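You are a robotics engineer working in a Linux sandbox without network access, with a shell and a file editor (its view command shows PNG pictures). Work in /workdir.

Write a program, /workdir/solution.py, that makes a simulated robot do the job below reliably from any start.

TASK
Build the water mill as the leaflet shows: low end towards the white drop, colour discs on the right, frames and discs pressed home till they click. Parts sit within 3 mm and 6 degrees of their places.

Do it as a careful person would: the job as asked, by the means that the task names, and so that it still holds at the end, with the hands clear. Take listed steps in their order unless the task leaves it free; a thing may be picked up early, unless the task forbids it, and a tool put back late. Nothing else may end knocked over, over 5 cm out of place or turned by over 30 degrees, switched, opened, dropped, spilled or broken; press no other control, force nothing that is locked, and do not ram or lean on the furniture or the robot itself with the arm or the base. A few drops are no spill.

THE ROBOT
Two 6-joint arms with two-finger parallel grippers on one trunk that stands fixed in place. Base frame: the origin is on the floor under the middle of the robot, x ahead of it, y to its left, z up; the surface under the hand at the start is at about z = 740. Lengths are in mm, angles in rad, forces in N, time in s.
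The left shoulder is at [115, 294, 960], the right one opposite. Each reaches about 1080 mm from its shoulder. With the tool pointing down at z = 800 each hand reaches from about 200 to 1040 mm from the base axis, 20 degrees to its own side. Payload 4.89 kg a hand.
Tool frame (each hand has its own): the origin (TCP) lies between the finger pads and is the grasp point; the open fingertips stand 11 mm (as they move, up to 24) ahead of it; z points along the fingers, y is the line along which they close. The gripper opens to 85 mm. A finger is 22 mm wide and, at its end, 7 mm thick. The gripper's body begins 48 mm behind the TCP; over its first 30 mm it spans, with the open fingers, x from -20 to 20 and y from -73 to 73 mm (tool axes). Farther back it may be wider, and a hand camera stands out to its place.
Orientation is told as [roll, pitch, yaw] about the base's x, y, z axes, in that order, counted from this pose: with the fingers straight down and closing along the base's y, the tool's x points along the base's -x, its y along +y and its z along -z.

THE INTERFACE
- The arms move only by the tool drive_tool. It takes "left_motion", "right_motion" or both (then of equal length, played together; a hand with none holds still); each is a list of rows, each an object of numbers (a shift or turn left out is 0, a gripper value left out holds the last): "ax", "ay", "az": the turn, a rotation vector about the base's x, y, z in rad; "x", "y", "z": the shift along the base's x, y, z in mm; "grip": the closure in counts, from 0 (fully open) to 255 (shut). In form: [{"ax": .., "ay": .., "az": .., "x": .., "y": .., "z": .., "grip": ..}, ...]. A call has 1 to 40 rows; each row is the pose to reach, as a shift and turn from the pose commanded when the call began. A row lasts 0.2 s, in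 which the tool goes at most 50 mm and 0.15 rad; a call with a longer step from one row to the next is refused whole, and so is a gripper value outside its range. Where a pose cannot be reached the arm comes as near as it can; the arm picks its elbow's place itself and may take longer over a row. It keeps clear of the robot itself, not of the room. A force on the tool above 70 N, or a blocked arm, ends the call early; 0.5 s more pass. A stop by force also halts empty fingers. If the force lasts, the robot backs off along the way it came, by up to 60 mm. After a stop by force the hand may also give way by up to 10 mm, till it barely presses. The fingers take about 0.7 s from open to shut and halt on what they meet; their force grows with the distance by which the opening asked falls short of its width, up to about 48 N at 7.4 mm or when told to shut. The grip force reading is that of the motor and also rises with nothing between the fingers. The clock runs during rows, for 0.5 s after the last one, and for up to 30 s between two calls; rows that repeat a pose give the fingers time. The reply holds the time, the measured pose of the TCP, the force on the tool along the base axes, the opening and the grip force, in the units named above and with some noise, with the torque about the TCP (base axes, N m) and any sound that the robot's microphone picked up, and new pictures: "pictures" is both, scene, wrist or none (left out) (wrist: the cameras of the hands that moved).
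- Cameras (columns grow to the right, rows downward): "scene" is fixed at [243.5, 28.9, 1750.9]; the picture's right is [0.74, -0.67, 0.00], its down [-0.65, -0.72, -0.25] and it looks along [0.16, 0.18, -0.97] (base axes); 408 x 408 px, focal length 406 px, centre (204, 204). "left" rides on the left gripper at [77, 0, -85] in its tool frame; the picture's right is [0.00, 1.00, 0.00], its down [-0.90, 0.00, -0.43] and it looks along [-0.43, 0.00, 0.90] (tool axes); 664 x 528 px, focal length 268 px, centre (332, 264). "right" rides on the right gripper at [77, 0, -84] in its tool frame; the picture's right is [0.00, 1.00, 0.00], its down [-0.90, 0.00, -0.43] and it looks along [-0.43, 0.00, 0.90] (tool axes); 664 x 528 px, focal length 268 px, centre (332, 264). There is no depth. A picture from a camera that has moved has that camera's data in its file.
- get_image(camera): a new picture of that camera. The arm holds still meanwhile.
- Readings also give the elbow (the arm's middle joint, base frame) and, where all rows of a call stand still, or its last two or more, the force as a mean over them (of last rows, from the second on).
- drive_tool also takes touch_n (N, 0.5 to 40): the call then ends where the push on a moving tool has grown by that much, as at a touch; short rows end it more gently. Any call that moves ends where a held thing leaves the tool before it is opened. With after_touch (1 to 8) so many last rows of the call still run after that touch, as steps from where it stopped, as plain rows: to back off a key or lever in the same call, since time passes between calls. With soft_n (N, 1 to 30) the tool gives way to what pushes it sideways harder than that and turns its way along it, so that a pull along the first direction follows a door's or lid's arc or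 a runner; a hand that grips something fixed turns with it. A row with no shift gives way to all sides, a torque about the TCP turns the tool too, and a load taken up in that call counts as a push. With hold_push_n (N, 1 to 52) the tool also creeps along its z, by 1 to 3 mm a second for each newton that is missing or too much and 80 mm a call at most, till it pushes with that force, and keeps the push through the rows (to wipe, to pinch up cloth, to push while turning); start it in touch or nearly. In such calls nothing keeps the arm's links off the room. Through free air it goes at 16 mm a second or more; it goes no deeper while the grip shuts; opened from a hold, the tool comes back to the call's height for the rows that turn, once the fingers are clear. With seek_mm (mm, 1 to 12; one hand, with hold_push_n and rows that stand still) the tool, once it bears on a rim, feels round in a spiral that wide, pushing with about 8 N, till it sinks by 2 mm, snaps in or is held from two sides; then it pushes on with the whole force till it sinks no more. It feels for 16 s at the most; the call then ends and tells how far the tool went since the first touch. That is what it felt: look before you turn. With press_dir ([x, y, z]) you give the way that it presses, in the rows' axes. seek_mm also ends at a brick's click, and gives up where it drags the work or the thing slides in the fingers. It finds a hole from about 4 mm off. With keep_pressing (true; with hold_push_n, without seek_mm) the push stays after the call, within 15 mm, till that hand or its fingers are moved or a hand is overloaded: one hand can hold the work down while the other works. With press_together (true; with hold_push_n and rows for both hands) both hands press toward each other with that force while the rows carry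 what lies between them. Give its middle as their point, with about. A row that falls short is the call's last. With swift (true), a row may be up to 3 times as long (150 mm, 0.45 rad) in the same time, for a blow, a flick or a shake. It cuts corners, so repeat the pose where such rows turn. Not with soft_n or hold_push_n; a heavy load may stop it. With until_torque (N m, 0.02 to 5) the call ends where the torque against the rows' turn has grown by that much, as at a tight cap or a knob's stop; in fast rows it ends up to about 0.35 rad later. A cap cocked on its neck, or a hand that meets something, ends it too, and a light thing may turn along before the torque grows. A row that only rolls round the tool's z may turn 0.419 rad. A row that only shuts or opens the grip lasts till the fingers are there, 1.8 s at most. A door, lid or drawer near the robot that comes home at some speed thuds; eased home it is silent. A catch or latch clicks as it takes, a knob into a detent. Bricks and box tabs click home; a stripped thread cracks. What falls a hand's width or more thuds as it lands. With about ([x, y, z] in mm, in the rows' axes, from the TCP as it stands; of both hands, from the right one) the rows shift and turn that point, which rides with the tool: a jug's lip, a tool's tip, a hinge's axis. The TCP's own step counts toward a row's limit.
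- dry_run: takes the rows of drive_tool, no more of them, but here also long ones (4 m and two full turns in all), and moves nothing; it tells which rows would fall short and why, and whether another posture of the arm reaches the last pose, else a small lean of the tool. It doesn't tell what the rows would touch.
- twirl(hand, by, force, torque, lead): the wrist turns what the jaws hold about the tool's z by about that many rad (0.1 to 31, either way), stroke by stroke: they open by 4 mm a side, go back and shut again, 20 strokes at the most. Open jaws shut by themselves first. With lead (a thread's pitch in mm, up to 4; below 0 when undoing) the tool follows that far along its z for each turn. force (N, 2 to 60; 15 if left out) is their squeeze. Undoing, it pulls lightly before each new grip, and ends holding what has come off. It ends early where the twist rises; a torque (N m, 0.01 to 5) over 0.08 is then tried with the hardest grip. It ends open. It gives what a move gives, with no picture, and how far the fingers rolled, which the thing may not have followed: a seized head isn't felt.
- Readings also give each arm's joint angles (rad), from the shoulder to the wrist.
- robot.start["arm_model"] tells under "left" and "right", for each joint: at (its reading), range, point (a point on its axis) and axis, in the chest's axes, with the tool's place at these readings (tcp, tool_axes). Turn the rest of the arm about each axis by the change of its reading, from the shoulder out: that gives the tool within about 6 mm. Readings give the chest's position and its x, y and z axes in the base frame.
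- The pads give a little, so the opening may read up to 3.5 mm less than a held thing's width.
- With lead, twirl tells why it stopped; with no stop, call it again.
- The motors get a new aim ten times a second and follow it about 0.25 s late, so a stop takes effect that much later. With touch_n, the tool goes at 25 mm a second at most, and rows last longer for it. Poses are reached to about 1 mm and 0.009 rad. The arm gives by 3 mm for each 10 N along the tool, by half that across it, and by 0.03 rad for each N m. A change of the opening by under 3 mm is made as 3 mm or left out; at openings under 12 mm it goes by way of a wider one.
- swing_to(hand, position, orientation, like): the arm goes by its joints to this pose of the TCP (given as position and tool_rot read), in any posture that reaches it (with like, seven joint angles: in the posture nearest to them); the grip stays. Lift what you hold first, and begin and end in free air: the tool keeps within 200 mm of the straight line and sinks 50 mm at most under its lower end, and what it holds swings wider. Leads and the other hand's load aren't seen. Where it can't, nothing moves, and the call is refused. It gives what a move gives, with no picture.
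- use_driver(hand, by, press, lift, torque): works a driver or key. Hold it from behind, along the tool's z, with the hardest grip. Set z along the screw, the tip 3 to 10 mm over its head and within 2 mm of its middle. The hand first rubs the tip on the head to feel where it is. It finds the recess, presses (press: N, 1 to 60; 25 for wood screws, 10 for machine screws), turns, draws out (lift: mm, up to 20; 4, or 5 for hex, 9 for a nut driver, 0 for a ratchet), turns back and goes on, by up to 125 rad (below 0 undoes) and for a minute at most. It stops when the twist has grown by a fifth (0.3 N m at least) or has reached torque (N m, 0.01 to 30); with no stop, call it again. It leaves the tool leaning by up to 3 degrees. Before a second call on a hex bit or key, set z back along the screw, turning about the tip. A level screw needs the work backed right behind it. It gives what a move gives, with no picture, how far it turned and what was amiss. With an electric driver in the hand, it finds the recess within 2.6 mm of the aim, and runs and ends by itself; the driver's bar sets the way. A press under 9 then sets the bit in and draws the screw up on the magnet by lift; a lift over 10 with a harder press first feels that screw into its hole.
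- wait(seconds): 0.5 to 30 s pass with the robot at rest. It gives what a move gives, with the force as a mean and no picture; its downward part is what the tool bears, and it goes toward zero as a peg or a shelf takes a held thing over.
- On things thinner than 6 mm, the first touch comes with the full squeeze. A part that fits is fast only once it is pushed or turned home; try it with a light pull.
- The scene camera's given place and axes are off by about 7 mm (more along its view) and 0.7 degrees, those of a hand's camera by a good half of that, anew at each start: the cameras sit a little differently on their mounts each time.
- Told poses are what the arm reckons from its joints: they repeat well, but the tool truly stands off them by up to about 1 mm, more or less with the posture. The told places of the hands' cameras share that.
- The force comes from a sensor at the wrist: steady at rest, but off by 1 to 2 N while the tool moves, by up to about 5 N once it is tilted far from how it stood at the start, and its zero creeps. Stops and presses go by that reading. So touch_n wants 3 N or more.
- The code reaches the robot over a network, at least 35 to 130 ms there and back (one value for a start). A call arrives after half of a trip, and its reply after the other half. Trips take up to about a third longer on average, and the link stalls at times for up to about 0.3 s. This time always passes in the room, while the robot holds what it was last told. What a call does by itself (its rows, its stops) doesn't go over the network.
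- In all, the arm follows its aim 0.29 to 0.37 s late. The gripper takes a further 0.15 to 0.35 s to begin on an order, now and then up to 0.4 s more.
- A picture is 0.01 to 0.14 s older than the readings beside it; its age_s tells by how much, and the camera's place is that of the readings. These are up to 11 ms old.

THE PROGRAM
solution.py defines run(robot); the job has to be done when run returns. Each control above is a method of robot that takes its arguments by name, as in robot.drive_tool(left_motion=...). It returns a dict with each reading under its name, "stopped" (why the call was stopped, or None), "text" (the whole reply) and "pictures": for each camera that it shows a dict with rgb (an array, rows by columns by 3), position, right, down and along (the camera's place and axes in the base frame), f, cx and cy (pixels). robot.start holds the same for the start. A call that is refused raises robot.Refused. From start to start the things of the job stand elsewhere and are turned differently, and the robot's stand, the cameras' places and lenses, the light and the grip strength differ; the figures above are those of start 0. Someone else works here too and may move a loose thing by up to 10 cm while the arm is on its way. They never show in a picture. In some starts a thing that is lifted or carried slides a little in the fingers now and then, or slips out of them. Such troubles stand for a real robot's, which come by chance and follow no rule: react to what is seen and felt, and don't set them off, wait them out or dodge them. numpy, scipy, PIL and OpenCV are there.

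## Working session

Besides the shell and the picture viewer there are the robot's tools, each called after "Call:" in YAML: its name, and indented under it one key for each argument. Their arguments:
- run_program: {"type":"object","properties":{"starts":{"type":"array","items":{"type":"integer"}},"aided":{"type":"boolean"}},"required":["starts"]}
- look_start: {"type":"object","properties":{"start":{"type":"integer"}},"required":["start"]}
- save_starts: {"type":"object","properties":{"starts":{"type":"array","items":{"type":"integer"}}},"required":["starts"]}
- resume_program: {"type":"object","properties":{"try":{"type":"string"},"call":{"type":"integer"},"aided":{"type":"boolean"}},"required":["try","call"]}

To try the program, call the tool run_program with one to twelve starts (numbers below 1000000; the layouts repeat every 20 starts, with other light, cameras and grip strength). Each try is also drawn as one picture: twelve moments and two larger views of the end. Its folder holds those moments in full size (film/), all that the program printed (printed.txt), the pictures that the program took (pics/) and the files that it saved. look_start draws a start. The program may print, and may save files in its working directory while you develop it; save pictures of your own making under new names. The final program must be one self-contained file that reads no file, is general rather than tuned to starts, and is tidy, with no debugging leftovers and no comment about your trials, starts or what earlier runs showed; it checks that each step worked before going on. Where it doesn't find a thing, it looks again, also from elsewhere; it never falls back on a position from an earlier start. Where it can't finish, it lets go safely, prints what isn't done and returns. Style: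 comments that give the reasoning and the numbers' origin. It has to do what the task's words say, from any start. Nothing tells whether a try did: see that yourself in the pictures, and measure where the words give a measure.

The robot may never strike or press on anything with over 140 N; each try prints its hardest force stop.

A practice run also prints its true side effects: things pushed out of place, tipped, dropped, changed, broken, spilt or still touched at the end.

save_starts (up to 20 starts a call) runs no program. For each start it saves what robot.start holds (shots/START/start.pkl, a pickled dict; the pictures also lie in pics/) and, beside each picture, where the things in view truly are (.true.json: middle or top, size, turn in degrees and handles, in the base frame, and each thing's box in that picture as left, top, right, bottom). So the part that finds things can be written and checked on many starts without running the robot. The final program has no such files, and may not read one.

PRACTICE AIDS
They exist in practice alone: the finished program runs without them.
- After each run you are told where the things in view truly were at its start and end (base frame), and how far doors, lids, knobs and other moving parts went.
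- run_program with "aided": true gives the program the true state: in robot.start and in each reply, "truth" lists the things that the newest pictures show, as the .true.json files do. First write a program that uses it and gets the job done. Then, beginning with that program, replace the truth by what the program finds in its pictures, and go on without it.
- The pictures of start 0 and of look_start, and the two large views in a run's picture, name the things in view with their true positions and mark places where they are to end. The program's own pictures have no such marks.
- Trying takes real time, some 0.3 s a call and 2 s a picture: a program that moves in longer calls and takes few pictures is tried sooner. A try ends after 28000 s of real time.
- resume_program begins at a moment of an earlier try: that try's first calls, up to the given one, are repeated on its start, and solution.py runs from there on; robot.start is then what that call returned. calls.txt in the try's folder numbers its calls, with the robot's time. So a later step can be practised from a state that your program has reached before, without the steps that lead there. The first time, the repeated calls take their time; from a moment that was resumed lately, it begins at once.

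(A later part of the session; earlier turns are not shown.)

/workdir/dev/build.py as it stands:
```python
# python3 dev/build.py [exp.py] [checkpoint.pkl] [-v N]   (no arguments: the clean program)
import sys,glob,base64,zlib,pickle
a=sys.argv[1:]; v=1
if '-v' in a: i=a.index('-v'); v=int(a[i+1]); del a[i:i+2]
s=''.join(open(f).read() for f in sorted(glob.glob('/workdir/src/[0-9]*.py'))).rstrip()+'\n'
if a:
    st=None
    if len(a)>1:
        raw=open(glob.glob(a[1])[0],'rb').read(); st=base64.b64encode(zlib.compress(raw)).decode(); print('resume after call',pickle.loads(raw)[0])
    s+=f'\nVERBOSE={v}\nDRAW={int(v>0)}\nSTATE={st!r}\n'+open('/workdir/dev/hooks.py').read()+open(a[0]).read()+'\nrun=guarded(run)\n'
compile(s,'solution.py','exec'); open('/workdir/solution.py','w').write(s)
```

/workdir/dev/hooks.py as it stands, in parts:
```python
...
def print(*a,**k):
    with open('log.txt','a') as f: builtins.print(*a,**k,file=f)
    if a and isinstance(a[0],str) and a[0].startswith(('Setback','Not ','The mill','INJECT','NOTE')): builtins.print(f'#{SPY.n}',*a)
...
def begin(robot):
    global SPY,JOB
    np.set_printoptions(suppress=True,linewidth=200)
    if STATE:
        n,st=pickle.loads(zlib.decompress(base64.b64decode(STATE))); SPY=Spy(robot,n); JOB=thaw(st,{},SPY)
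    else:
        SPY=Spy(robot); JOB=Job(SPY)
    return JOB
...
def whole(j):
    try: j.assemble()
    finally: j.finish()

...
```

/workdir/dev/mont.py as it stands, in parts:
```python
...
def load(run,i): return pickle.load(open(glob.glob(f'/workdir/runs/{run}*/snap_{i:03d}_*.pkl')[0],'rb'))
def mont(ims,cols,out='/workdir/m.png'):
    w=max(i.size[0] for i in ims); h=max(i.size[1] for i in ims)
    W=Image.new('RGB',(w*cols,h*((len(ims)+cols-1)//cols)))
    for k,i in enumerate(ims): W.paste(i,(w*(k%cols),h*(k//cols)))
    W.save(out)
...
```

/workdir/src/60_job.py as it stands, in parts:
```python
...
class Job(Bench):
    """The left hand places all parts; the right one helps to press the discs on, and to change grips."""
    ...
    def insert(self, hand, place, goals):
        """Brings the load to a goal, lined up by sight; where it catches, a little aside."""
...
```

View /workdir/runs/067_start130/film.png

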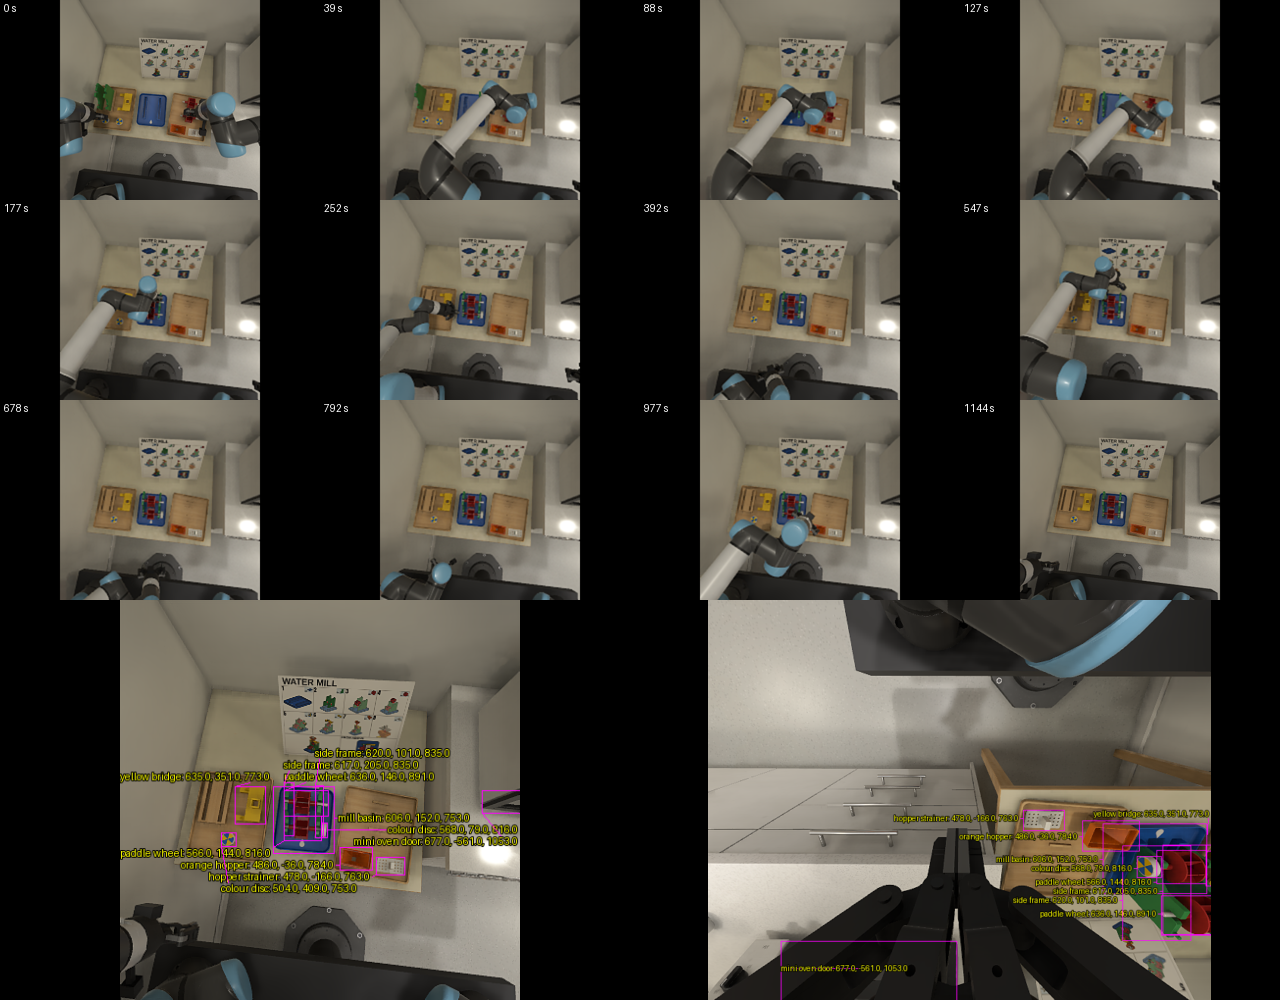

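```bash
cd /workdir; cat src/30_vision.py
```

```text
# -------------------------------------------------------------------- vision

def colour_cast(pictures):
    """A camera's cast, from the near-grey pixels (walls and table, a warm grey)."""
    pixels = np.vstack([p["rgb"].reshape(-1, 3) for p in pictures]).astype(np.float32)
    high, low = pixels.max(1), pixels.min(1)
    grey = pixels[(high > 70) & (high < 245) & (low > 0.68 * high)]
    if len(grey) < 500:
        return np.ones(3)
    return np.median(grey / grey.mean(1, keepdims=True), axis=0) / [1.07, 1.01, 0.92]


def grown(mask, pixels):
    size = 2 * int(pixels) + 1
    return cv2.dilate(mask, cv2.getStructuringElement(cv2.MORPH_ELLIPSE, (size, size)))


def closed(mask, pixels):
    return -grown(-grown(mask, pixels), pixels)


class View:
    """A picture, the pose T of its camera and a mask for each colour."""

    def __init__(self, picture, cast, mount=np.eye(4)):
        axes = np.array([picture["right"], picture["down"], picture["along"]]).T
        self.told = pose(picture["position"], Rotation.from_matrix(axes).as_matrix())
        self.mount, self.T = mount, self.told @ mount
        self.focal = picture["f"]
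        self.centre = np.array([picture["cx"], picture["cy"]]) - 0.5
        self.image = picture["rgb"].astype(np.float32)
        self.size = np.array(self.image.shape[1::-1])
        self.hiders, self.pads = [], None
        smooth = (cv2.GaussianBlur(self.image, (0, 0), 0.6) / cast).astype(np.float32)
        hue, sat, val = cv2.split(cv2.cvtColor(smooth, cv2.COLOR_RGB2HSV))
        hue, light = (hue + 30) % 360 - 30, np.percentile(val, 75)
        # The limits lie in the gaps between the parts' hues and saturations.
        masks = {"red": (hue < 13) & (sat > 0.42),
                 "orange": (hue > 9) & (hue < 29) & (sat > 0.5 + 0.03 * np.maximum(hue - 22, 0)),
                 "yellow": (hue > 37) & (hue < 62) & (sat > 0.42),
                 "green": (hue > 68) & (hue < 200) & (sat > 0.2),       # teal where it mirrors the basin
                 "blue": (hue > 205) & (hue < 255) & (sat > 0.22),
                 "dark": (val < 0.48 * light) & (sat < 0.33),
                 "white": (val > 0.42 * light) & (sat < 0.29),     # also in shade; so is the table
                 "bright": (val > 0.8 * light) & (sat < 0.145)}    # white that faces up; the table is not
        masks["wood"] = (hue > 21) & (hue <= 37) & (sat > 0.31) & (val > 50) & ~masks["orange"]
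        masks["pie"] = masks["blue"] | masks["yellow"]
        masks["hiding"] = np.any([masks[c] for c in ("dark", "red", "orange", "yellow", "green")], axis=0)
        masks["hole"] = val < 0.7 * cv2.morphologyEx(val, cv2.MORPH_CLOSE, np.ones((15, 15), np.uint8))
        self.masks = {name: mask.astype(np.float32) for name, mask in masks.items()}

    def project(self, points):
        seen = apply(inv(self.T), points)
        return self.centre + self.focal * seen[..., :2] / np.maximum(seen[..., 2:], 1e-3)

    def rays(self, pixels):
        flat = (pixels - self.centre) / self.focal
        return np.insert(flat, 2, 1.0, axis=-1) @ self.T[:3, :3].T

    def slopes(self, points, normals):
        """How the pixels of some points move along their normals as the points move (base axes)."""
        seen = apply(inv(self.T), points)
        depth = np.maximum(seen[..., 2:], 20)
        away = -(normals * seen[..., :2]).sum(-1, keepdims=True) / depth
        return self.focal / depth * np.concatenate([normals, away], axis=-1) @ self.T[:3, :3].T

    def shows(self, pixels, margin=0):
        return ((pixels > margin) & (pixels < self.size - 1 - margin)).all(-1)

    def read(self, image, points, beyond):
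        """An image's values at some points; `beyond` for those out of view."""
        pixels = self.project(points)
        index = np.clip(pixels + 0.5, 0, self.size - 1).astype(int)
        return np.where(self.shows(pixels), image[index[..., 1], index[..., 0]], beyond)

    def share(self, colour, points):
        return self.read(self.masks[colour], points, 0.0).mean()

    def covered(self, pixels, colour):
        """Which pixels show the gripper, or a part of another colour, in front of whatever is there."""
        u, v = np.clip(pixels + 0.5, 0, self.size - 1).astype(int).T
        return self.masks["hiding"][v, u] > self.masks[colour][v, u]

    def scale_at(self, point):
        """Pixels for each mm at a point."""
        return self.focal / max(apply(inv(self.T), point)[2], 50.0)

    def evidence(self, shape, point, slack=0.0):
        """An image that is 1 within `slack` mm of where a shape near the point may show, else -1.

        Other parts may hide it, so they count for little; the grippers hide whatever is there.
        """
        masks, scale = self.masks, self.scale_at(point)
        own = masks[shape.colour]
        if shape is DISC:
            # Only the discs have blue and yellow side by side.
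            own = grown(own, 2 * scale + 1) * grown(masks["blue"], 22 * scale) * grown(masks["yellow"], 22 * scale)
        elif shape is STRAINER:
            # The strainer is nearly as pale as the table, but has small dark holes.
            grey = self.image.mean(2)
            filled = closed(grey, 5 * scale)
            spots = ((grey < 0.8 * filled) & (filled > 70)).astype(np.uint8)
            _, labels, stats, _ = cv2.connectedComponentsWithStats(spots)
            small = (stats[:, 2:4].max(1) < 9 * scale + 2) & (stats[:, 4] > 3 * scale ** 2)
            holes = small[labels].astype(np.float32)
            own = np.maximum(own, grown(holes, 1.5 * scale)) * grown(holes, 16 * scale)
        hidden = 0.8 * masks["hiding"] + 0.5 * grown(-grown(-masks["dark"], 4), 4)
        return np.where(grown(own, slack * scale) > 0, 1.0, hidden - 1).astype(np.float32)

    def outline(self, things, tints):
        """A mask of where the pieces of some colours of some things are in the picture."""
        mask = np.zeros(self.image.shape[:2], np.float32)
        for thing in things:
            for corners, tint in zip(thing.shape.pieces, thing.shape.tints):
                if tint in tints and apply(inv(self.T) @ thing.T, corners)[:, 2].min() > 20:
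                    pixels = self.project(apply(thing.T, corners)).round().astype(np.int32)
                    cv2.fillConvexPoly(mask, cv2.convexHull(pixels), 1)
        return mask

    def stray(self, shape, known, point):
        """A mask of a shape's colour where none of the known things accounts for it."""
        scale, mask = self.scale_at(point), np.zeros(self.image.shape[:2], np.float32)
        for tint in shape.patch_tints:
            own, alike = self.masks[tint], (tint,)
            if tint in ("yellow", "pie"):
                own, alike = self.masks["yellow"], ("yellow", "pie")
            elif tint == "white":   # in shade, it can be told only from a coloured ground
                ground = -grown(-self.outline(known, ("wood", "blue", "orange")), 3 * scale + 1)
                own, alike = np.maximum(self.masks["bright"], own * ground), ("white", "pie")
            mask = np.maximum(mask, own - grown(self.outline(known, alike), 3 * scale + 1))
        mask = grown(-grown(-mask, 1), 1)
        # A disc's blue sectors and a strainer's holes are filled in.
        return closed(mask, 8 * scale) if "white" in shape.patch_tints else mask


def visible_edges(view, thing, others):
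    """The edge points of a thing that a view shows.

    Returns the points (in the thing's axes), their outward normals in the
    picture, their colours, which of them are silhouettes, and which of those
    stand against another colour.
    """
    shape, T = thing.shape, thing.T
    eye = apply(inv(T), view.T[:3, 3])
    sight = unit(eye - shape.points)
    a, b = (shape.n1 * sight).sum(1), (shape.n2 * sight).sum(1)
    silhouette = a * b < 0
    crease = (a > 0.12) & (b > 0.12) & ((shape.n1 * shape.n2).sum(1) < 0.82)
    i = np.flatnonzero((silhouette | crease) & (np.abs((shape.tangents * sight).sum(1)) < 0.97))
    outward, bisector = unit(np.cross(shape.tangents[i], sight[i])), unit(shape.n1[i] + shape.n2[i])
    outward *= np.sign((outward * bisector).sum(1, keepdims=True))
    points = shape.points[i] + shape.rounding[i] * np.where(silhouette[i, None], outward, bisector)
    pixels = view.project(apply(T, points))
    along = unit(view.project(apply(T, points + 0.1 * shape.tangents[i])) - pixels)
    normals = np.c_[-along[:, 1], along[:, 0]]
    normals *= np.sign((normals * (view.project(apply(T, points + 0.1 * outward)) - pixels)).sum(1, keepdims=True))
    depth = apply(inv(view.T) @ T, points)[:, 2]
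    seen = view.shows(pixels, 4) & (depth > 20)
    seen &= (shape.colours[i] != "hole") | (depth < view.focal)     # further off they blur
    seen &= shape.depth(eye, points - eye, 0.08)[0] > 1 - 1 / norm(points - eye, axis=1)
    points, pixels, normals, depth = points[seen], pixels[seen], normals[seen], depth[seen]
    colours, silhouette = shape.colours[i][seen], silhouette[i][seen]
    seen, border = np.ones(len(points), bool), silhouette.copy()
    for other, side in itertools.product([thing, *others], (-2.5, 2.5)):
        rays = view.rays(pixels + side * normals) @ other.T[:3, :3]
        behind, tint = other.shape.depth(apply(inv(other.T), view.T[:3, 3]), rays)
        if other is not thing:
            seen &= behind > depth - 1
        if side > 0:
            border &= tint != colours
    return points[seen], normals[seen], colours[seen], silhouette[seen], border[seen]


def find_edges(view, pixels, normals, colours, border, reach):
    """How far along each normal the picture has its edge, and how surely (0 to 1).

    An edge counts only with the thing's colour on its inner side, and one to
    another colour counts more than one of mere shading.
    """
    offsets = np.arange(-reach - 3, reach + 3.1, 0.5)
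    line = pixels[:, None] + offsets[None, :, None] * normals[:, None]

    def sample(image, where, how=cv2.INTER_LINEAR):
        return cv2.remap(image, where.astype(np.float32), None, how, borderMode=cv2.BORDER_REPLICATE)

    sideways = np.c_[-normals[:, 1], normals[:, 0]][:, None]
    profile = sum(sample(view.image, line + k * sideways, cv2.INTER_CUBIC) for k in (-1, 0, 1)) / 3
    own = np.zeros(line.shape[:2])
    for colour in set(colours):
        own[colours == colour] = sample(view.masks[colour], line[colours == colour])
    # An edge to something dark is one of the gripper; but a disc's rim, round its face, is as dark in shade.
    dark = sample(view.masks["dark"], line) * ~np.isin(colours, ("dark", "hole", "pie"))[:, None]
    # Each step is taken over 1.5 px, its two sides are read 2.25 px from its middle.
    steps = norm(profile[:, 6:-3] - profile[:, 3:-6], axis=2) / (profile.mean((1, 2))[:, None] + 25)
    where = offsets[:-9] + 2.25
    inner, outer = np.maximum(own[:, :-9], own[:, 2:-7]), own[:, 9:]
    trust = inner * (1 - np.maximum(dark[:, :-9], dark[:, 9:]))
    merit = np.minimum(steps, 0.5 + 0.2 * steps) * trust * np.exp(-(where / reach) ** 2)
    merit *= 1 + np.where(border[:, None], 1 - outer, 0.5 * (outer - 1))
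    rows, last = np.arange(len(pixels)), len(where) - 2
    k = np.clip(merit.argmax(1), 1, last)
    for _ in range(3):
        k = np.clip(k + (steps[rows, k + 1] > steps[rows, k]) - 1 * (steps[rows, k - 1] > steps[rows, k]), 1, last)
    before, peak, after = (steps[rows, k + d] for d in (-1, 0, 1))
    between = np.clip(0.5 * (before - after) / np.minimum(before - 2 * peak + after, -1e-6), -1, 1)
    sure = np.clip((peak - 0.07) / 0.25, 0, 1) * trust[rows, k] * (peak >= np.maximum(before, after))
    if reach > 4:   # far off, only a change of colour can be told from its neighbours
        sure *= border * (1 - outer[rows, k])
    return where[k] + 0.5 * between, sure


class Body:
    """Things that move as one, by how much they may (sigma, in the anchor's axes).

    After a fit, `count` is the number of their silhouette's points in view, and
    `support` the share of these that the pictures bear out.
    """

    def __init__(self, things, anchor, sigma):
        self.things, self.anchor, self.sigma = things, anchor.copy(), np.array(sigma, float)
        self.held_at = [inv(anchor) @ thing.T for thing in things]
        self.x, self.support, self.count = np.zeros(6), 0.0, 0
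        axis = things[0].shape.axis
        if axis is not None:    # a round thing's turn about its own axis does not show, and must not drift
            self.sigma[3:][np.abs(self.held_at[0][:3, axis]) > 0.9] = 1e-4

    def move(self, x):
        self.x = x
        for thing, T in zip(self.things, self.held_at):
            thing.T = self.anchor @ step(x) @ T


RESTING = (15, 15, 0.5, 0.003, 0.003, 0.2)   # free to slide on what it stands on
IN_HAND = (6, 1, 6, 0.02, 0.15, 0.02)        # free to slide and turn between the pads
LYING = (8, 8, 8, 0.15, 0.15, 0.15)          # anyhow
VIEW_SLACK = np.array([0.4, 0.4, 0.4, 0.001, 0.001, 0.001])     # the arm's error, pose to pose
MOUNT_SLACK = np.array([5, 5, 5, 0.008, 0.008, 0.008])          # the camera on its mount


def resting(things, height):
    """Things that stand level, the first at a known height, and may have slid."""
    level = levelled(things[0].T)
    level[2, 3] = height
    change = level @ inv(things[0].T)
    for thing in things:
        thing.T = change @ thing.T
    return Body(things, level, RESTING)


def floating(thing, sigma):
    """A thing that may be off in any way about its middle."""
    return Body([thing], pose(thing.middle, thing.T[:3, :3]), sigma)


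def fit(views, bodies, others=(), reaches=(6, 4, 3, 2, 2), calibrate=False):
    """Moves the bodies until their edges lie on those of the pictures.

    Gauss-Newton, with the search for edges narrowing to the given reaches in
    pixels. With `calibrate` the camera's mount is fitted too, and returned.
    """
    things = [thing for body in bodies for thing in body.things]
    scene = things + [other for other in others if other not in things]
    slack = [body.sigma for body in bodies] + [VIEW_SLACK] * len(views)
    sigma = np.concatenate(slack + [MOUNT_SLACK if calibrate else np.full(6, 1e-6)])
    x = np.concatenate([body.x for body in bodies] + [np.zeros(6 * len(views) + 6)])
    sightings = [(v, b, thing) for v in range(len(views)) for b, body in enumerate(bodies) for thing in body.things]
    if calibrate:   # the hand's own pads stand at a known place, close to the camera
        sightings += [(v, None, view.pads) for v, view in enumerate(views)]
    edges = {}
    for round_, reach in enumerate(reaches):
        normal, gradient = np.diag(sigma ** -2.0), -x / sigma ** 2
        tally = np.zeros((len(bodies), 2))
        for v, b, thing in sightings:
            view = views[v]
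            if round_ % 2 == 0:
                hiders = [] if b is None else [t for t in scene if t is not thing] + view.hiders
                edges[v, thing] = visible_edges(view, thing, hiders)
            points, normals, colours, silhouette, border = edges[v, thing]
            if len(points) < 5:
                continue
            world = apply(thing.T, points)
            seen = apply(inv(view.T), world)
            wide = reach * (2 if b is None and reach > 4 else 1)
            pixels = view.project(world)
            miss, sure = find_edges(view, pixels, normals, colours, border, wide)
            slope = view.slopes(world, normals) @ view.T[:3, :3]
            jacobian = np.zeros((len(points), len(x)))
            jacobian[:, 6 * (len(bodies) + v):][:, :6] = jacobian[:, -6:] = -np.c_[slope, np.cross(seen, slope)]
            if b is not None:
                body = bodies[b]
                slope = slope @ view.T[:3, :3].T @ body.anchor[:3, :3]
                lever = apply(inv(body.anchor), world) - body.x[:3]
                jacobian[:, 6 * b:6 * b + 6] = np.c_[slope, np.cross(lever, slope)]
                counted = silhouette & ((colours == "hole") | ~view.covered(pixels - 2 * normals, thing.shape.colour))
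                tally[b] += ((sure > 0.2) & (np.abs(miss) < 1.2))[counted].sum(), counted.sum()
            weight = sure / (1 + (miss / (0.3 * wide)) ** 2)
            normal += jacobian.T @ (jacobian * weight[:, None])
            gradient += jacobian.T @ (weight * miss)
        x = x + np.linalg.solve(normal, gradient)
        parts = x.reshape(-1, 6)
        for body, part, (good, total) in zip(bodies, parts, tally):
            body.move(part)
            body.support, body.count = good / max(total, 1), int(total)
        for view, part in zip(views, parts[len(bodies):]):
            view.T = view.told @ view.mount @ step(parts[-1]) @ step(part)
    return views[0].mount @ step(parts[-1])


def best_poses(view, shape, poses, count, apart, least=0.0):
    """Those of many poses in which most of the shape falls on its colour."""
    middle = poses[:, :3, 3].mean(0)
    blur = max(0.1 * apart * view.scale_at(middle), 0.7)
    image = cv2.GaussianBlur(view.evidence(shape, middle, 0.2 * apart), (0, 0), blur)

    def placed(points):
        return points @ poses[:, :3, :3].transpose(0, 2, 1) + poses[:, None, :3, 3]

    def rate(points):
        # Among poses that lie within the colour, the one that fills most of it wins.
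        pixels = view.project(points)
        u, v = (pixels - pixels.mean(1, keepdims=True)).transpose(2, 0, 1)
        area = np.sqrt(np.abs((u * u).mean(1) * (v * v).mean(1) - (u * v).mean(1) ** 2))
        within = view.read(image, points, -0.2).mean(1)
        return np.where(within > least, within * np.sqrt(area), -1)

    # Every fifth point is enough to sort out the hopeless poses, which are nearly all.
    poses = poses[np.argsort(-rate(placed(shape.inside[::5])))[:3000]]
    points = placed(shape.inside)
    scores = rate(points)
    chosen = []
    while len(chosen) < count and scores.max() > 0:
        k = scores.argmax()
        chosen.append(poses[k])
        scores[norm(points - points[k], axis=2).mean(1) < apart] = -1
    return chosen


def poses_around(T, radius, headings, spacing):
    """A grid of poses, shifted along the table and turned about the vertical."""
    line = np.arange(-int(radius / spacing), radius / spacing + 0.01) * spacing
    offsets = np.array([(x, y, 0) for x in line for y in line if np.hypot(x, y) <= radius + 0.1])
    poses = np.repeat([pose(T[:3, 3], spun("z", h)[:3, :3] @ T[:3, :3]) for h in headings], len(offsets), axis=0)
    poses[:, :3, 3] += np.tile(offsets, (len(headings), 1))
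    return poses


def search(view, shape, poses, others=(), count=4, apart=14.0, sigma=RESTING, anchor=None):
    """The things of a shape that a view shows at or near some poses, with their support, best first."""
    found = []
    for T in best_poses(view, shape, poses, count, apart):
        thing = Thing(shape, T)
        body = Body([thing], levelled(T) if anchor is None else anchor, sigma)
        fit([view], [body], others, (10, 8, 6, 4, 3, 2))
        view.T = view.told @ view.mount
        if body.count * body.support >= 15:
            found.append((body.support, thing))
    return sorted(found, key=lambda pair: -pair[0])


def blobs(mask):
    """The connected patches of a mask as (area, middle, mask), the largest first."""
    _, labels, stats, middles = cv2.connectedComponentsWithStats(mask.astype(np.uint8))
    for k in 1 + np.argsort(-stats[1:, 4]):
        yield stats[k, 4], middles[k], labels == k


class Patch:
    """What a view shows of a part that lies anyhow near a point."""

    COMPASS = unit(circle(1, 20))

    def __init__(self, view, shape, known, near):
        self.view, scale = view, view.scale_at(near)
        stray = view.stray(shape, known, near)
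        self.own = np.zeros_like(stray)
        for area, middle, mask in itertools.islice(blobs(stray), 12):
            if norm(middle - view.project(near)) < (shape.radius + 30) * scale and \
                    40 < area / scale ** 2 < 6 * shape.radius ** 2:
                self.own[mask] = 1
        if not self.own.any():
            return
        # The part may also be behind other things, and its white sides show no better than the table.
        hidden = np.maximum(view.masks["hiding"] * (1 - self.own), view.outline(known, ("white", "pie")))
        self.allowed = np.maximum(self.own, closed(np.maximum(self.own, hidden), 2))
        if "white" in shape.patch_tints:
            self.allowed = np.maximum(self.allowed, grown(self.own, 14 * scale) * (1 - view.masks["blue"]))
        outside = cv2.distanceTransform((self.allowed == 0).astype(np.uint8), cv2.DIST_L2, 5)
        self.distance = cv2.GaussianBlur(outside, (0, 0), 1)
        self.downhill = np.dstack(np.gradient(self.distance)[::-1])
        # How far it reaches in each direction, and whether it may go on unseen there.
        pixels = np.argwhere(self.own)[:, ::-1]
        furthest = pixels[(pixels @ self.COMPASS.T).argmax(0)]
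        self.middle, self.reach = pixels.mean(0), (furthest * self.COMPASS).sum(1)
        beyond = grown(-grown(-self.allowed * (1 - self.own), 2), 4)
        self.cut = (beyond[furthest[:, 1], furthest[:, 0]] > 0) | ~view.shows(furthest, 3)

    def pulls(self, points, tolerance):
        """How the patch pulls on sets of points: the points, directions in the picture, pixels, weights.

        Points outside it are pulled in. The outermost ones are pulled to its rim, but
        less so from further inside than `tolerance`, since a second part may share the patch.
        """
        pixels = self.view.project(points)
        index = np.clip(pixels + 0.5, 0, self.view.size - 1).astype(int)
        outside = self.distance[index[..., 1], index[..., 0]] * self.view.shows(pixels)
        reaches = pixels @ self.COMPASS.T
        outermost = np.take_along_axis(points, reaches.argmax(1)[..., None], axis=1)
        excess = reaches.max(1) - self.reach
        weight = np.where(excess > 0, np.where(self.cut, 0.02, 1.0), 1 / (1 + (excess / tolerance) ** 2))
        return (np.hstack([points, outermost]),
                np.hstack([self.downhill[index[..., 1], index[..., 0]], np.tile(self.COMPASS, (len(points), 1, 1))]),
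                np.hstack([outside, excess]), np.hstack([(outside > 0) / (1 + outside / tolerance), weight]))

    def likeness(self, thing):
        """The overlap of the patch and a thing's outline, as a share of both together."""
        outline = self.view.outline([thing], thing.shape.patch_tints)
        excess = (outline * (1 - 0.8 * self.allowed - 0.2 * self.own)).sum()
        overlap = (outline * self.own).sum() / (self.own.sum() + excess + 1)
        if thing.shape is DISC:     # only its colours tell its face from its back
            face = thing.T[:3, 2] @ (self.view.T[:3, 3] - thing.middle) > 0
            pie = self.view.share("pie", apply(thing.T, np.insert(circle(12, 16), 2, DISC_THICK * face, axis=1)))
            overlap *= 1 - 0.6 * abs(pie - face)
        return overlap


def crossing(patches, near):
    """The point where the lines of sight through the middles of some patches meet."""
    normal, target = 1e-3 * np.eye(3), 1e-3 * near
    for patch in patches:
        ray = unit(patch.view.rays(patch.middle))
        across = np.eye(3) - np.outer(ray, ray)
        normal, target = normal + across, target + across @ patch.view.T[:3, 3]
    return np.linalg.solve(normal, target)


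def tumble(patches, shape, near, starts=600):
    """Different poses in which a shape matches its patches, the best first.

    The shape starts turned in many ways, and the patches pull on it (Gauss-Newton).
    """
    axes = Rotation.random(starts, random_state=0).as_matrix()
    middles = np.tile(crossing(patches, near), (starts, 1))
    for tolerance in np.geomspace(40, 2, 30):
        points = (shape.patch_points - shape.middle) @ axes.transpose(0, 2, 1) + middles[:, None]
        normal, gradient, cost = 0.1 * np.diag([1, 1, 1] + [shape.radius ** 2 / 4] * 3), 0, 0
        for patch in patches:
            pulled, directions, miss, weight = patch.pulls(points, tolerance)
            slope = patch.view.slopes(pulled, directions)
            jacobian = np.concatenate([slope, np.cross(pulled - middles[:, None], slope)], axis=2)
            weighted = (jacobian * weight[..., None]).transpose(0, 2, 1)
            normal, gradient = normal + weighted @ jacobian, gradient + weighted @ miss[..., None]
            cost = cost + np.log1p(weight * miss ** 2).sum(1)
        change = -np.linalg.solve(normal, gradient)[..., 0]
        middles, axes = middles + change[:, :3], turn(change[:, 3:]) @ axes
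    distinct, outlines = [], []
    for k in np.argsort(cost):
        T = pose(middles[k] - axes[k] @ shape.middle, axes[k])
        points = apply(T, shape.skin)
        if points[:, 2].min() > TABLE - 10 and len(distinct) < 12 and \
                all(cKDTree(points).query(other)[0].max() > 0.12 * shape.radius for other in outlines):
            distinct.append(T)
            outlines.append(points)
    return distinct
```

```bash
cd /workdir; cat dev/mont.py | head -30; ls runs/067_start130/pics | grep png | tr '\n' ' ' | cut -c1-1500; echo; sed -n 150,200p runs/067_start130/calls.txt | cut -c1-140; cat runs/067_start130/pics/$(ls runs/067_start130/pics | grep json | sed -n 50p)
```

```text
import sys,pickle,glob
from PIL import Image
def load(run,i): return pickle.load(open(glob.glob(f'/workdir/runs/{run}*/snap_{i:03d}_*.pkl')[0],'rb'))
def mont(ims,cols,out='/workdir/m.png'):
    w=max(i.size[0] for i in ims); h=max(i.size[1] for i in ims)
    W=Image.new('RGB',(w*cols,h*((len(ims)+cols-1)//cols)))
    for k,i in enumerate(ims): W.paste(i,(w*(k%cols),h*(k//cols)))
    W.save(out)
if __name__=='__main__':
    run=sys.argv[1]; cols=int(sys.argv[2])
    mont([Image.fromarray(load(run,int(i))['pic']['rgb']).rotate(180) for i in sys.argv[3:]],cols)
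000_left.png 000_right.png 000_scene.png 006_left.png 009_left.png 013_left.png 016_left.png 023_left.png 032_left.png 034_left.png 038_left.png 041_left.png 057_left.png 062_left.png 071_left.png 073_left.png 077_left.png 080_left.png 094_left.png 099_left.png 108_left.png 110_left.png 114_left.png 118_left.png 121_left.png 130_left.png 132_left.png 136_left.png 139_left.png 144_left.png 153_left.png 155_left.png 158_left.png 161_left.png 164_left.png 187_left.png 191_left.png 195_left.png 198_left.png 201_left.png 205_left.png 208_left.png 211_left.png 214_left.png 217_left.png 221_left.png 224_left.png 227_left.png 230_left.png 234_left.png 237_left.png 240_left.png 243_left.png 248_left.png 251_left.png 254_left.png 257_left.png 260_left.png 264_left.png 267_left.png 271_left.png 275_left.png 279_left.png 282_left.png 285_left.png 288_left.png 291_left.png 295_left.png 298_left.png 301_left.png 305_left.png 308_left.png 311_left.png 315_left.png 318_left.png 321_left.png 324_left.png 327_left.png 332_left.png 336_left.png 339_left.png 342_left.png 345_left.png 350_left.png 353_left.png 356_left.png 359_left.png 362_left.png 366_left.png 369_left.png 373_left.png 376_left.png 379_left.png 382_left.png 386_left.png 390_left.png 393_left.png 396_left.png 399_left.png 403_left.png 408_left.png 411_left.png 414_left.png 417_left.png 420_left.png 423_left.png 427_left.png 430_left.png 434_left.png 437_left.png 440_left.png 443_left.png 446_left.png 449_left.png 452_left.png 456

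150 247.2 s dry_run
151 252.1 s drive_tool
152 253.4 s drive_tool
153 254.8 s dry_run
154 258.7 s drive_tool
155 258.8 s get_image
156 259.2 s dry_run
157 262.7 s drive_tool
158 264.4 s drive_tool
159 264.5 s get_image
160 264.8 s dry_run
161 266.7 s drive_tool
162 266.8 s get_image
163 267.0 s dry_run
164 271.1 s drive_tool
165 271.2 s get_image
166 274.3 s dry_run
167 278.2 s drive_tool
168 278.3 s get_image
169 278.6 s dry_run
170 282.5 s drive_tool
171 282.6 s get_image
172 282.9 s dry_run
173 284.8 s drive_tool
174 284.9 s get_image
175 285.3 s dry_run
176 288.5 s drive_tool
177 288.6 s get_image
178 288.9 s dry_run
179 291.7 s drive_tool
180 291.9 s get_image
181 292.1 s dry_run
182 295.8 s drive_tool
183 295.9 s get_image
184 296.2 s dry_run
185 297.7 s drive_tool
186 297.8 s get_image
187 298.0 s dry_run
188 301.1 s drive_tool
189 301.2 s get_image
190 301.4 s dry_run
191 306.1 s drive_tool
192 306.2 s get_image
193 306.6 s dry_run
194 311.3 s drive_tool
195 311.4 s get_image
196 311.6 s dry_run
197 314.3 s drive_tool
198 314.4 s get_image
199 314.7 s dry_run
200 319.2 s drive_tool
{"position": [829.6, 55.6, 944.8], "right": [0.8655, 0.501, 0.0006], "down": [0.3405, -0.5889, 0.733], "along": [0.3675, -0.6342, -0.6803], "f": 267.7, "cx": 332.0, "cy": 264.0, "age_s": 0.046}
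```

```bash
cd /workdir; python3 - <<'E'
import sys; sys.path.insert(0,'dev')
from mont import *
import json,numpy as np
ims=[]
for n in (187,191,195,198,201,205,208,211,214):
    f=f'runs/067_start130/pics/{n}_left'
    d=json.load(open(f+'.json')); p=np.array(d['position']); a=np.array(d['along']); print(n,p,(p+a*(753-p[2])/a[2]).round())
    ims.append(Image.open(f+'.png').rotate(180).resize((498,396)))
mont(ims,3)
E
```

```text
187 [500.5 437.7 923.5] [475. 531. 753.]
191 [ 407.5  154.6 1177.9] [727. 156. 753.]
195 [ 430.3  108.3 1131.3] [707. -88. 753.]
198 [ 606.6   84.5 1103.5] [606. 460. 753.]
201 [404.3 455.3 970.3] [543. 449. 753.]
205 [492.  336.3 945.4] [491. 542. 753.]
208 [578.  367.9 945. ] [445. 526. 753.]
211 [238.7 150.2 944.5] [238. 356. 753.]
214 [324.4 182.7 944.3] [191. 339. 753.]
```

View /workdir/m.png

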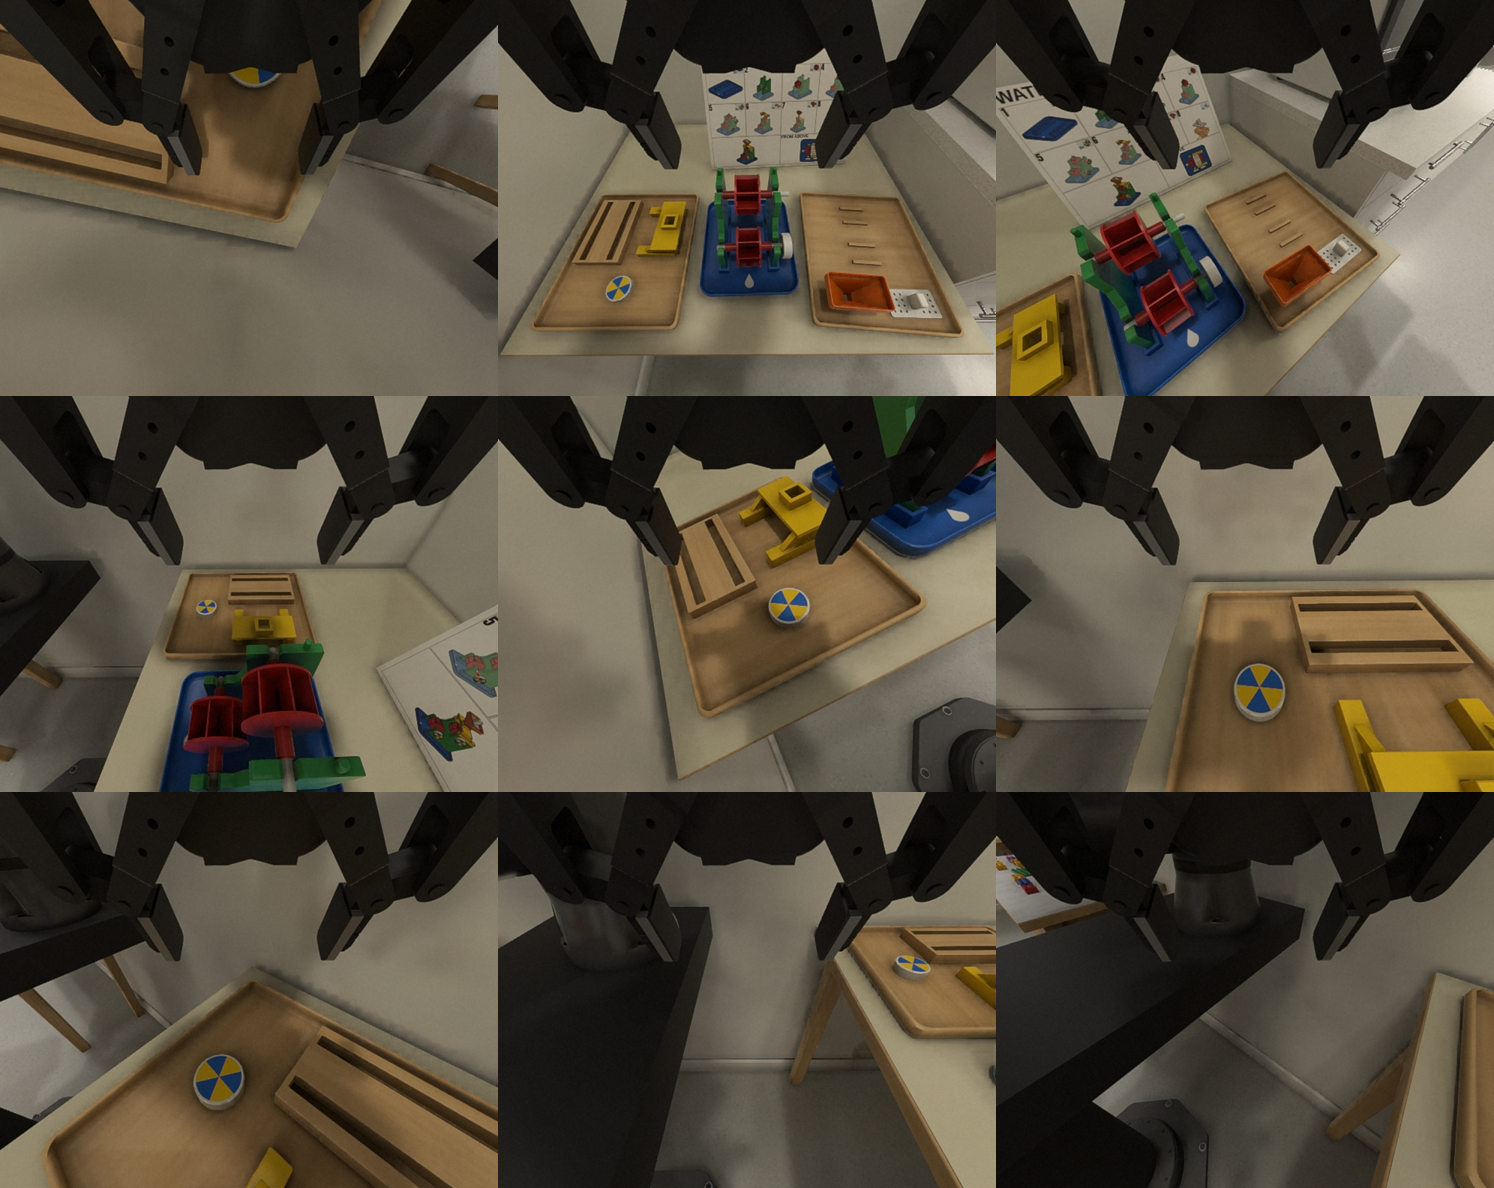

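```bash
cd /workdir; cat dev/hooks.py; cat > dev/x20.py <<'E'
def run(robot):
    Job.SETBACKS=2
    whole(begin(robot))
E
python3 dev/build.py dev/x20.py
```

```text
# ======== development hooks
import pickle, base64, time, zlib, re
from PIL import Image
import builtins
def print(*a,**k):
    with open('log.txt','a') as f: builtins.print(*a,**k,file=f)
    if a and isinstance(a[0],str) and a[0].startswith(('Setback','Not ','The mill','INJECT','NOTE')): builtins.print(f'#{SPY.n}',*a)
SHAPES={k:s for k,s in list(globals().items()) if isinstance(s,Shape)}
def show(T): return f"{T[:3,3].round(1)} {Rotation.from_matrix(T[:3,:3]).as_euler('xyz',True).round(2)}"
class Spy:
    def __init__(s,robot,n=0): s.r=robot; s.start=robot.start; s.Refused=robot.Refused; s.n=n; s.pic=0; s.last=None
    def __getattr__(s,name):
        f=getattr(s.r,name)
        def call(**kw):
            r=f(**kw); s.n+=1
            if name=='dry_run':
                if VERBOSE>1 or 'short' in r['text']: print(f'#{s.n} dry',r['text'][:300])
            elif name=='get_image': print(f'#{s.n} look',kw['camera']); s.last=r
            else:
                s.last=r
                for h in('left','right'):
                    if h+'_motion' in kw or name=='wait' and h=='left':
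                        o={k:v for k,v in kw.items() if 'motion' not in k}; m=kw.get(h+'_motion',[{}])
                        print(f"#{s.n} t{r['t']} {h[0]} {len(m)}r{'' if 'grip' not in m[0] else ' g%d'%m[0]['grip']} {o or ''} p{r[h+'_position']} F{r[h+'_ft_force']} M{r[h+'_wrist_torque']} o{r[h+'_opening']}",(r['stopped'] or '')[:110],{k:v for k,v in r.items() if 'sound' in k or 'hear' in k} or '')
                if VERBOSE>2: print(r['text'])
            for l in r['text'].split('\n'):
                if name!='dry_run' and not re.match(r'(t|left_.*|right_.*|chest .*|heard|.* joints allow.*|taken|stopped.*|pictures?.*|picture .*):',l) and 'stopped in row' not in l and l.strip() not in ('','taken'): print('NOTE' if 'leant' in l else 'note',l[:200])
            return r
        return call
def overlay(view,things,others=(),sc=2):
    im=cv2.resize((255*(view.image/255.)**0.8).astype('uint8'),None,fx=sc,fy=sc,interpolation=cv2.INTER_CUBIC)
    for t in things:
        P,n,c,_,s=visible_edges(view,t,[o for o in dict.fromkeys([*things,*others]) if o is not t]+view.hiders); uv=view.project(apply(t.T,P))
        for p,sl in zip(uv,s):
            q=np.round((p+0.5)*sc-0.5).astype(int); im[q[1]:q[1]+2,q[0]:q[0]+2]=(255,0,255) if sl else (0,255,255)
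    return Image.fromarray(im[::-1,::-1].copy())
def freeze(o,memo):
    if isinstance(o,Shape): return ('@shape',[k for k,s in SHAPES.items() if s is o][0])
    if isinstance(o,Spy): return ('@robot',)
    if type(o).__name__=='Place': return ('@place',o.name,freeze(o.thing,memo),0,o.presses)
    if type(o).__name__ in ('Thing','Hand','Job'):
        if id(o) in memo: return ('@ref',id(o))
        memo.add(id(o)); return ('@obj',id(o),type(o).__name__,{k:freeze(v,memo) for k,v in o.__dict__.items()})
    if isinstance(o,(list,tuple)): return [freeze(v,memo) for v in o]
    if isinstance(o,dict): return {k:freeze(v,memo) for k,v in o.items()}
    return o
def thaw(o,memo,robot):
    if isinstance(o,tuple) and o and isinstance(o[0],str) and o[0][0]=='@':
        if o[0]=='@shape': return SHAPES.get(o[1]) or SHAPES[o[1].upper().replace('RACKED_','')]
        if o[0]=='@place':
            if 'L' not in memo: memo['L']={p.name:p for p in leaflet()}
            p=memo['L'][o[1]]; p.thing,p.presses=thaw(o[2],memo,robot),o[4]
            if o[3]: p.thing.fast=True
            return p
        if o[0]=='@robot': return robot
        if o[0]=='@ref': return memo[o[1]]
        x=memo[o[1]]=object.__new__(globals()[o[2]]); x.fast=False; x.caution=0.0; x.taken_at=None; x.last_in_reach=o[3].get('aim'); x.misses=[]; x.lost=[]; x.searched=[]; x.__dict__.update({k:thaw(v,memo,robot) for k,v in o[3].items()}); return x
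    if isinstance(o,list): return [thaw(v,memo,robot) for v in o]
    if isinstance(o,dict): return {k:thaw(v,memo,robot) for k,v in o.items()}
    return o
def checkpoint(job,name):
    pickle.dump((job.robot.n,freeze(job,set())),open(f'cp_{name}.pkl','wb')); print(f'== checkpoint {name} after call {job.robot.n}')
def begin(robot):
    global SPY,JOB
    np.set_printoptions(suppress=True,linewidth=200)
    if STATE:
        n,st=pickle.loads(zlib.decompress(base64.b64decode(STATE))); SPY=Spy(robot,n); JOB=thaw(st,{},SPY)
    else:
        SPY=Spy(robot); JOB=Job(SPY)
    return JOB
_fit,_search,_look=fit,search,Rig.look
QUIET=[0]
def search(view,shape,*a,**k):
    QUIET[0]+=1; r=_search(view,shape,*a,**k); QUIET[0]-=1
    print('   search',shape.name,[(round(float(s),2),t.place.round().tolist(),round(heading(t.T))) for s,t in r[:3]]); return r
def fit(views,bodies,others=(),*a,**k):
    r=_fit(views,bodies,others,*a,**k)
    if not QUIET[0]:
        for b in bodies: print(f'   fit {b.things[0].shape.name} sup {b.support:.2f} n {b.count} dx {b.x[:3].round(2)} {np.degrees(b.x[3:]).round(2)} -> {show(b.things[0].T)}')
        if k.get('calibrate'): print('   mount',show(r))
        if DRAW: overlay(views[-1],[t for b in bodies for t in b.things],others).save(f'fit_{SPY.n:03d}.jpg',quality=88)
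    return r
def look(self,hand):
    v=_look(self,hand)
    if DRAW: pickle.dump((SPY.last['pictures'][hand.name],hand.name,freeze(self,set()),SPY.last.get('truth')),open(f'view_{SPY.n:03d}.pkl','wb'))
    return v
Rig.look=look

import traceback
def guarded(f):
    def run(robot):
        try: f(robot)
        except Exception as e:
            print(''.join(traceback.format_exception(e))); builtins.print(f'after #{SPY.n}, mill {len(JOB.mill)}:',repr(e)[:200])
    return run

_build,_survey=Job.build,Job.survey
def build(self,place):
    checkpoint(self,f'{SPY.n:03d}'); print('=====',place.name,f'cpu {time.process_time():.0f}'); return _build(self,place)
def survey(self):
    if not getattr(self,'was_surveyed',False): _survey(self); self.was_surveyed=True
Job.build,Job.survey=build,survey
def whole(j):
    try: j.assemble()
    finally: j.finish()

_rec=Bench.recognise
def recognise(self,views,shape,near,former):
    QUIET[0]+=1; t=_rec(self,views,shape,near,former); QUIET[0]-=1
    print('   RECOGNISED',shape.name,len(views),'views near',near.round(),t and show(t.T))
    if t and DRAW:
        W=Image.new('RGB',(664*len(views),528))
        for k,v in enumerate(views): W.paste(overlay(v,[t],self.things,1),(664*k,0))
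        W.save(f'rec_{SPY.n:03d}.jpg',quality=88)
    return t
Bench.recognise=recognise
_take=Job.take
def take(self,hand,thing,grips):
    g=_take(self,hand,thing,grips)
    print('   TAKE',thing.shape.name,show(thing.T),g and f'lean in part {np.degrees(np.arccos(-g.T[2,2])):.0f} dir {g.T[:3,2].round(2)} world {(thing.T@g.T)[:3,2].round(2)} w{g.width}')
    return g
Job.take=take
```

Call:
run_program:
  starts: [130]

```text
start 130: the program ran to its end; ended at 442 s after 259 calls; force stops 0; side effects: none; picture: runs/068_start130/film.png
truly, at the start (base frame, mm): mill basin middle [604.0, 153.0, 753.0], turned -88.0 degrees; paddle wheel middle [677.0, -124.0, 787.0], turned 89.0 degrees; paddle wheel middle [577.0, -116.0, 787.0], turned 89.0 degrees; yellow bridge middle [635.0, 351.0, 773.0], turned 0.0 degrees; orange hopper middle [486.0, -36.0, 784.0], turned -94.0 degrees; hopper strainer middle [478.0, -166.0, 763.0], turned -91.0 degrees; side frame middle [636.0, 507.0, 836.0], turned -90.0 degrees; colour disc middle [494.0, 469.0, 753.0], turned -65.0 degrees; side frame middle [636.0, 450.0, 836.0], turned -90.0 degrees; colour disc middle [495.0, 369.0, 753.0], turned -40.0 degrees; frame tray middle [590.0, 414.0, 752.0], turned -90.0 degrees; wheel tray middle [585.0, -109.0, 753.0], turned -94.0 degrees
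truly, at the end (base frame, mm): mill basin middle [607.0, 155.0, 753.0], turned -88.0 degrees; paddle wheel middle [636.0, 148.0, 891.0], turned -178.0 degrees; paddle wheel middle [566.0, 146.0, 816.0], turned 2.0 degrees; yellow bridge middle [639.0, 157.0, 936.0], turned -89.0 degrees; orange hopper middle [615.0, 156.0, 982.0], turned -89.0 degrees; hopper strainer middle [616.0, 157.0, 1020.0], turned -89.0 degrees; side frame middle [617.0, 207.0, 835.0], turned -88.0 degrees; colour disc middle [639.0, 84.0, 891.0], turned -178.0 degrees; side frame middle [620.0, 103.0, 835.0], turned -88.0 degrees; colour disc middle [569.0, 82.0, 816.0], turned -178.0 degrees; mini oven door middle [677.0, -561.0, 1053.0], turned to -0.0 degrees (shut 0.0, open 88.0)
truly, parts that move: mini oven door turns from 0 (shut) to 88 (open) degrees: -0 at the start, -0 to -0 on the way, -0 at the end
#259 The mill is built.
```

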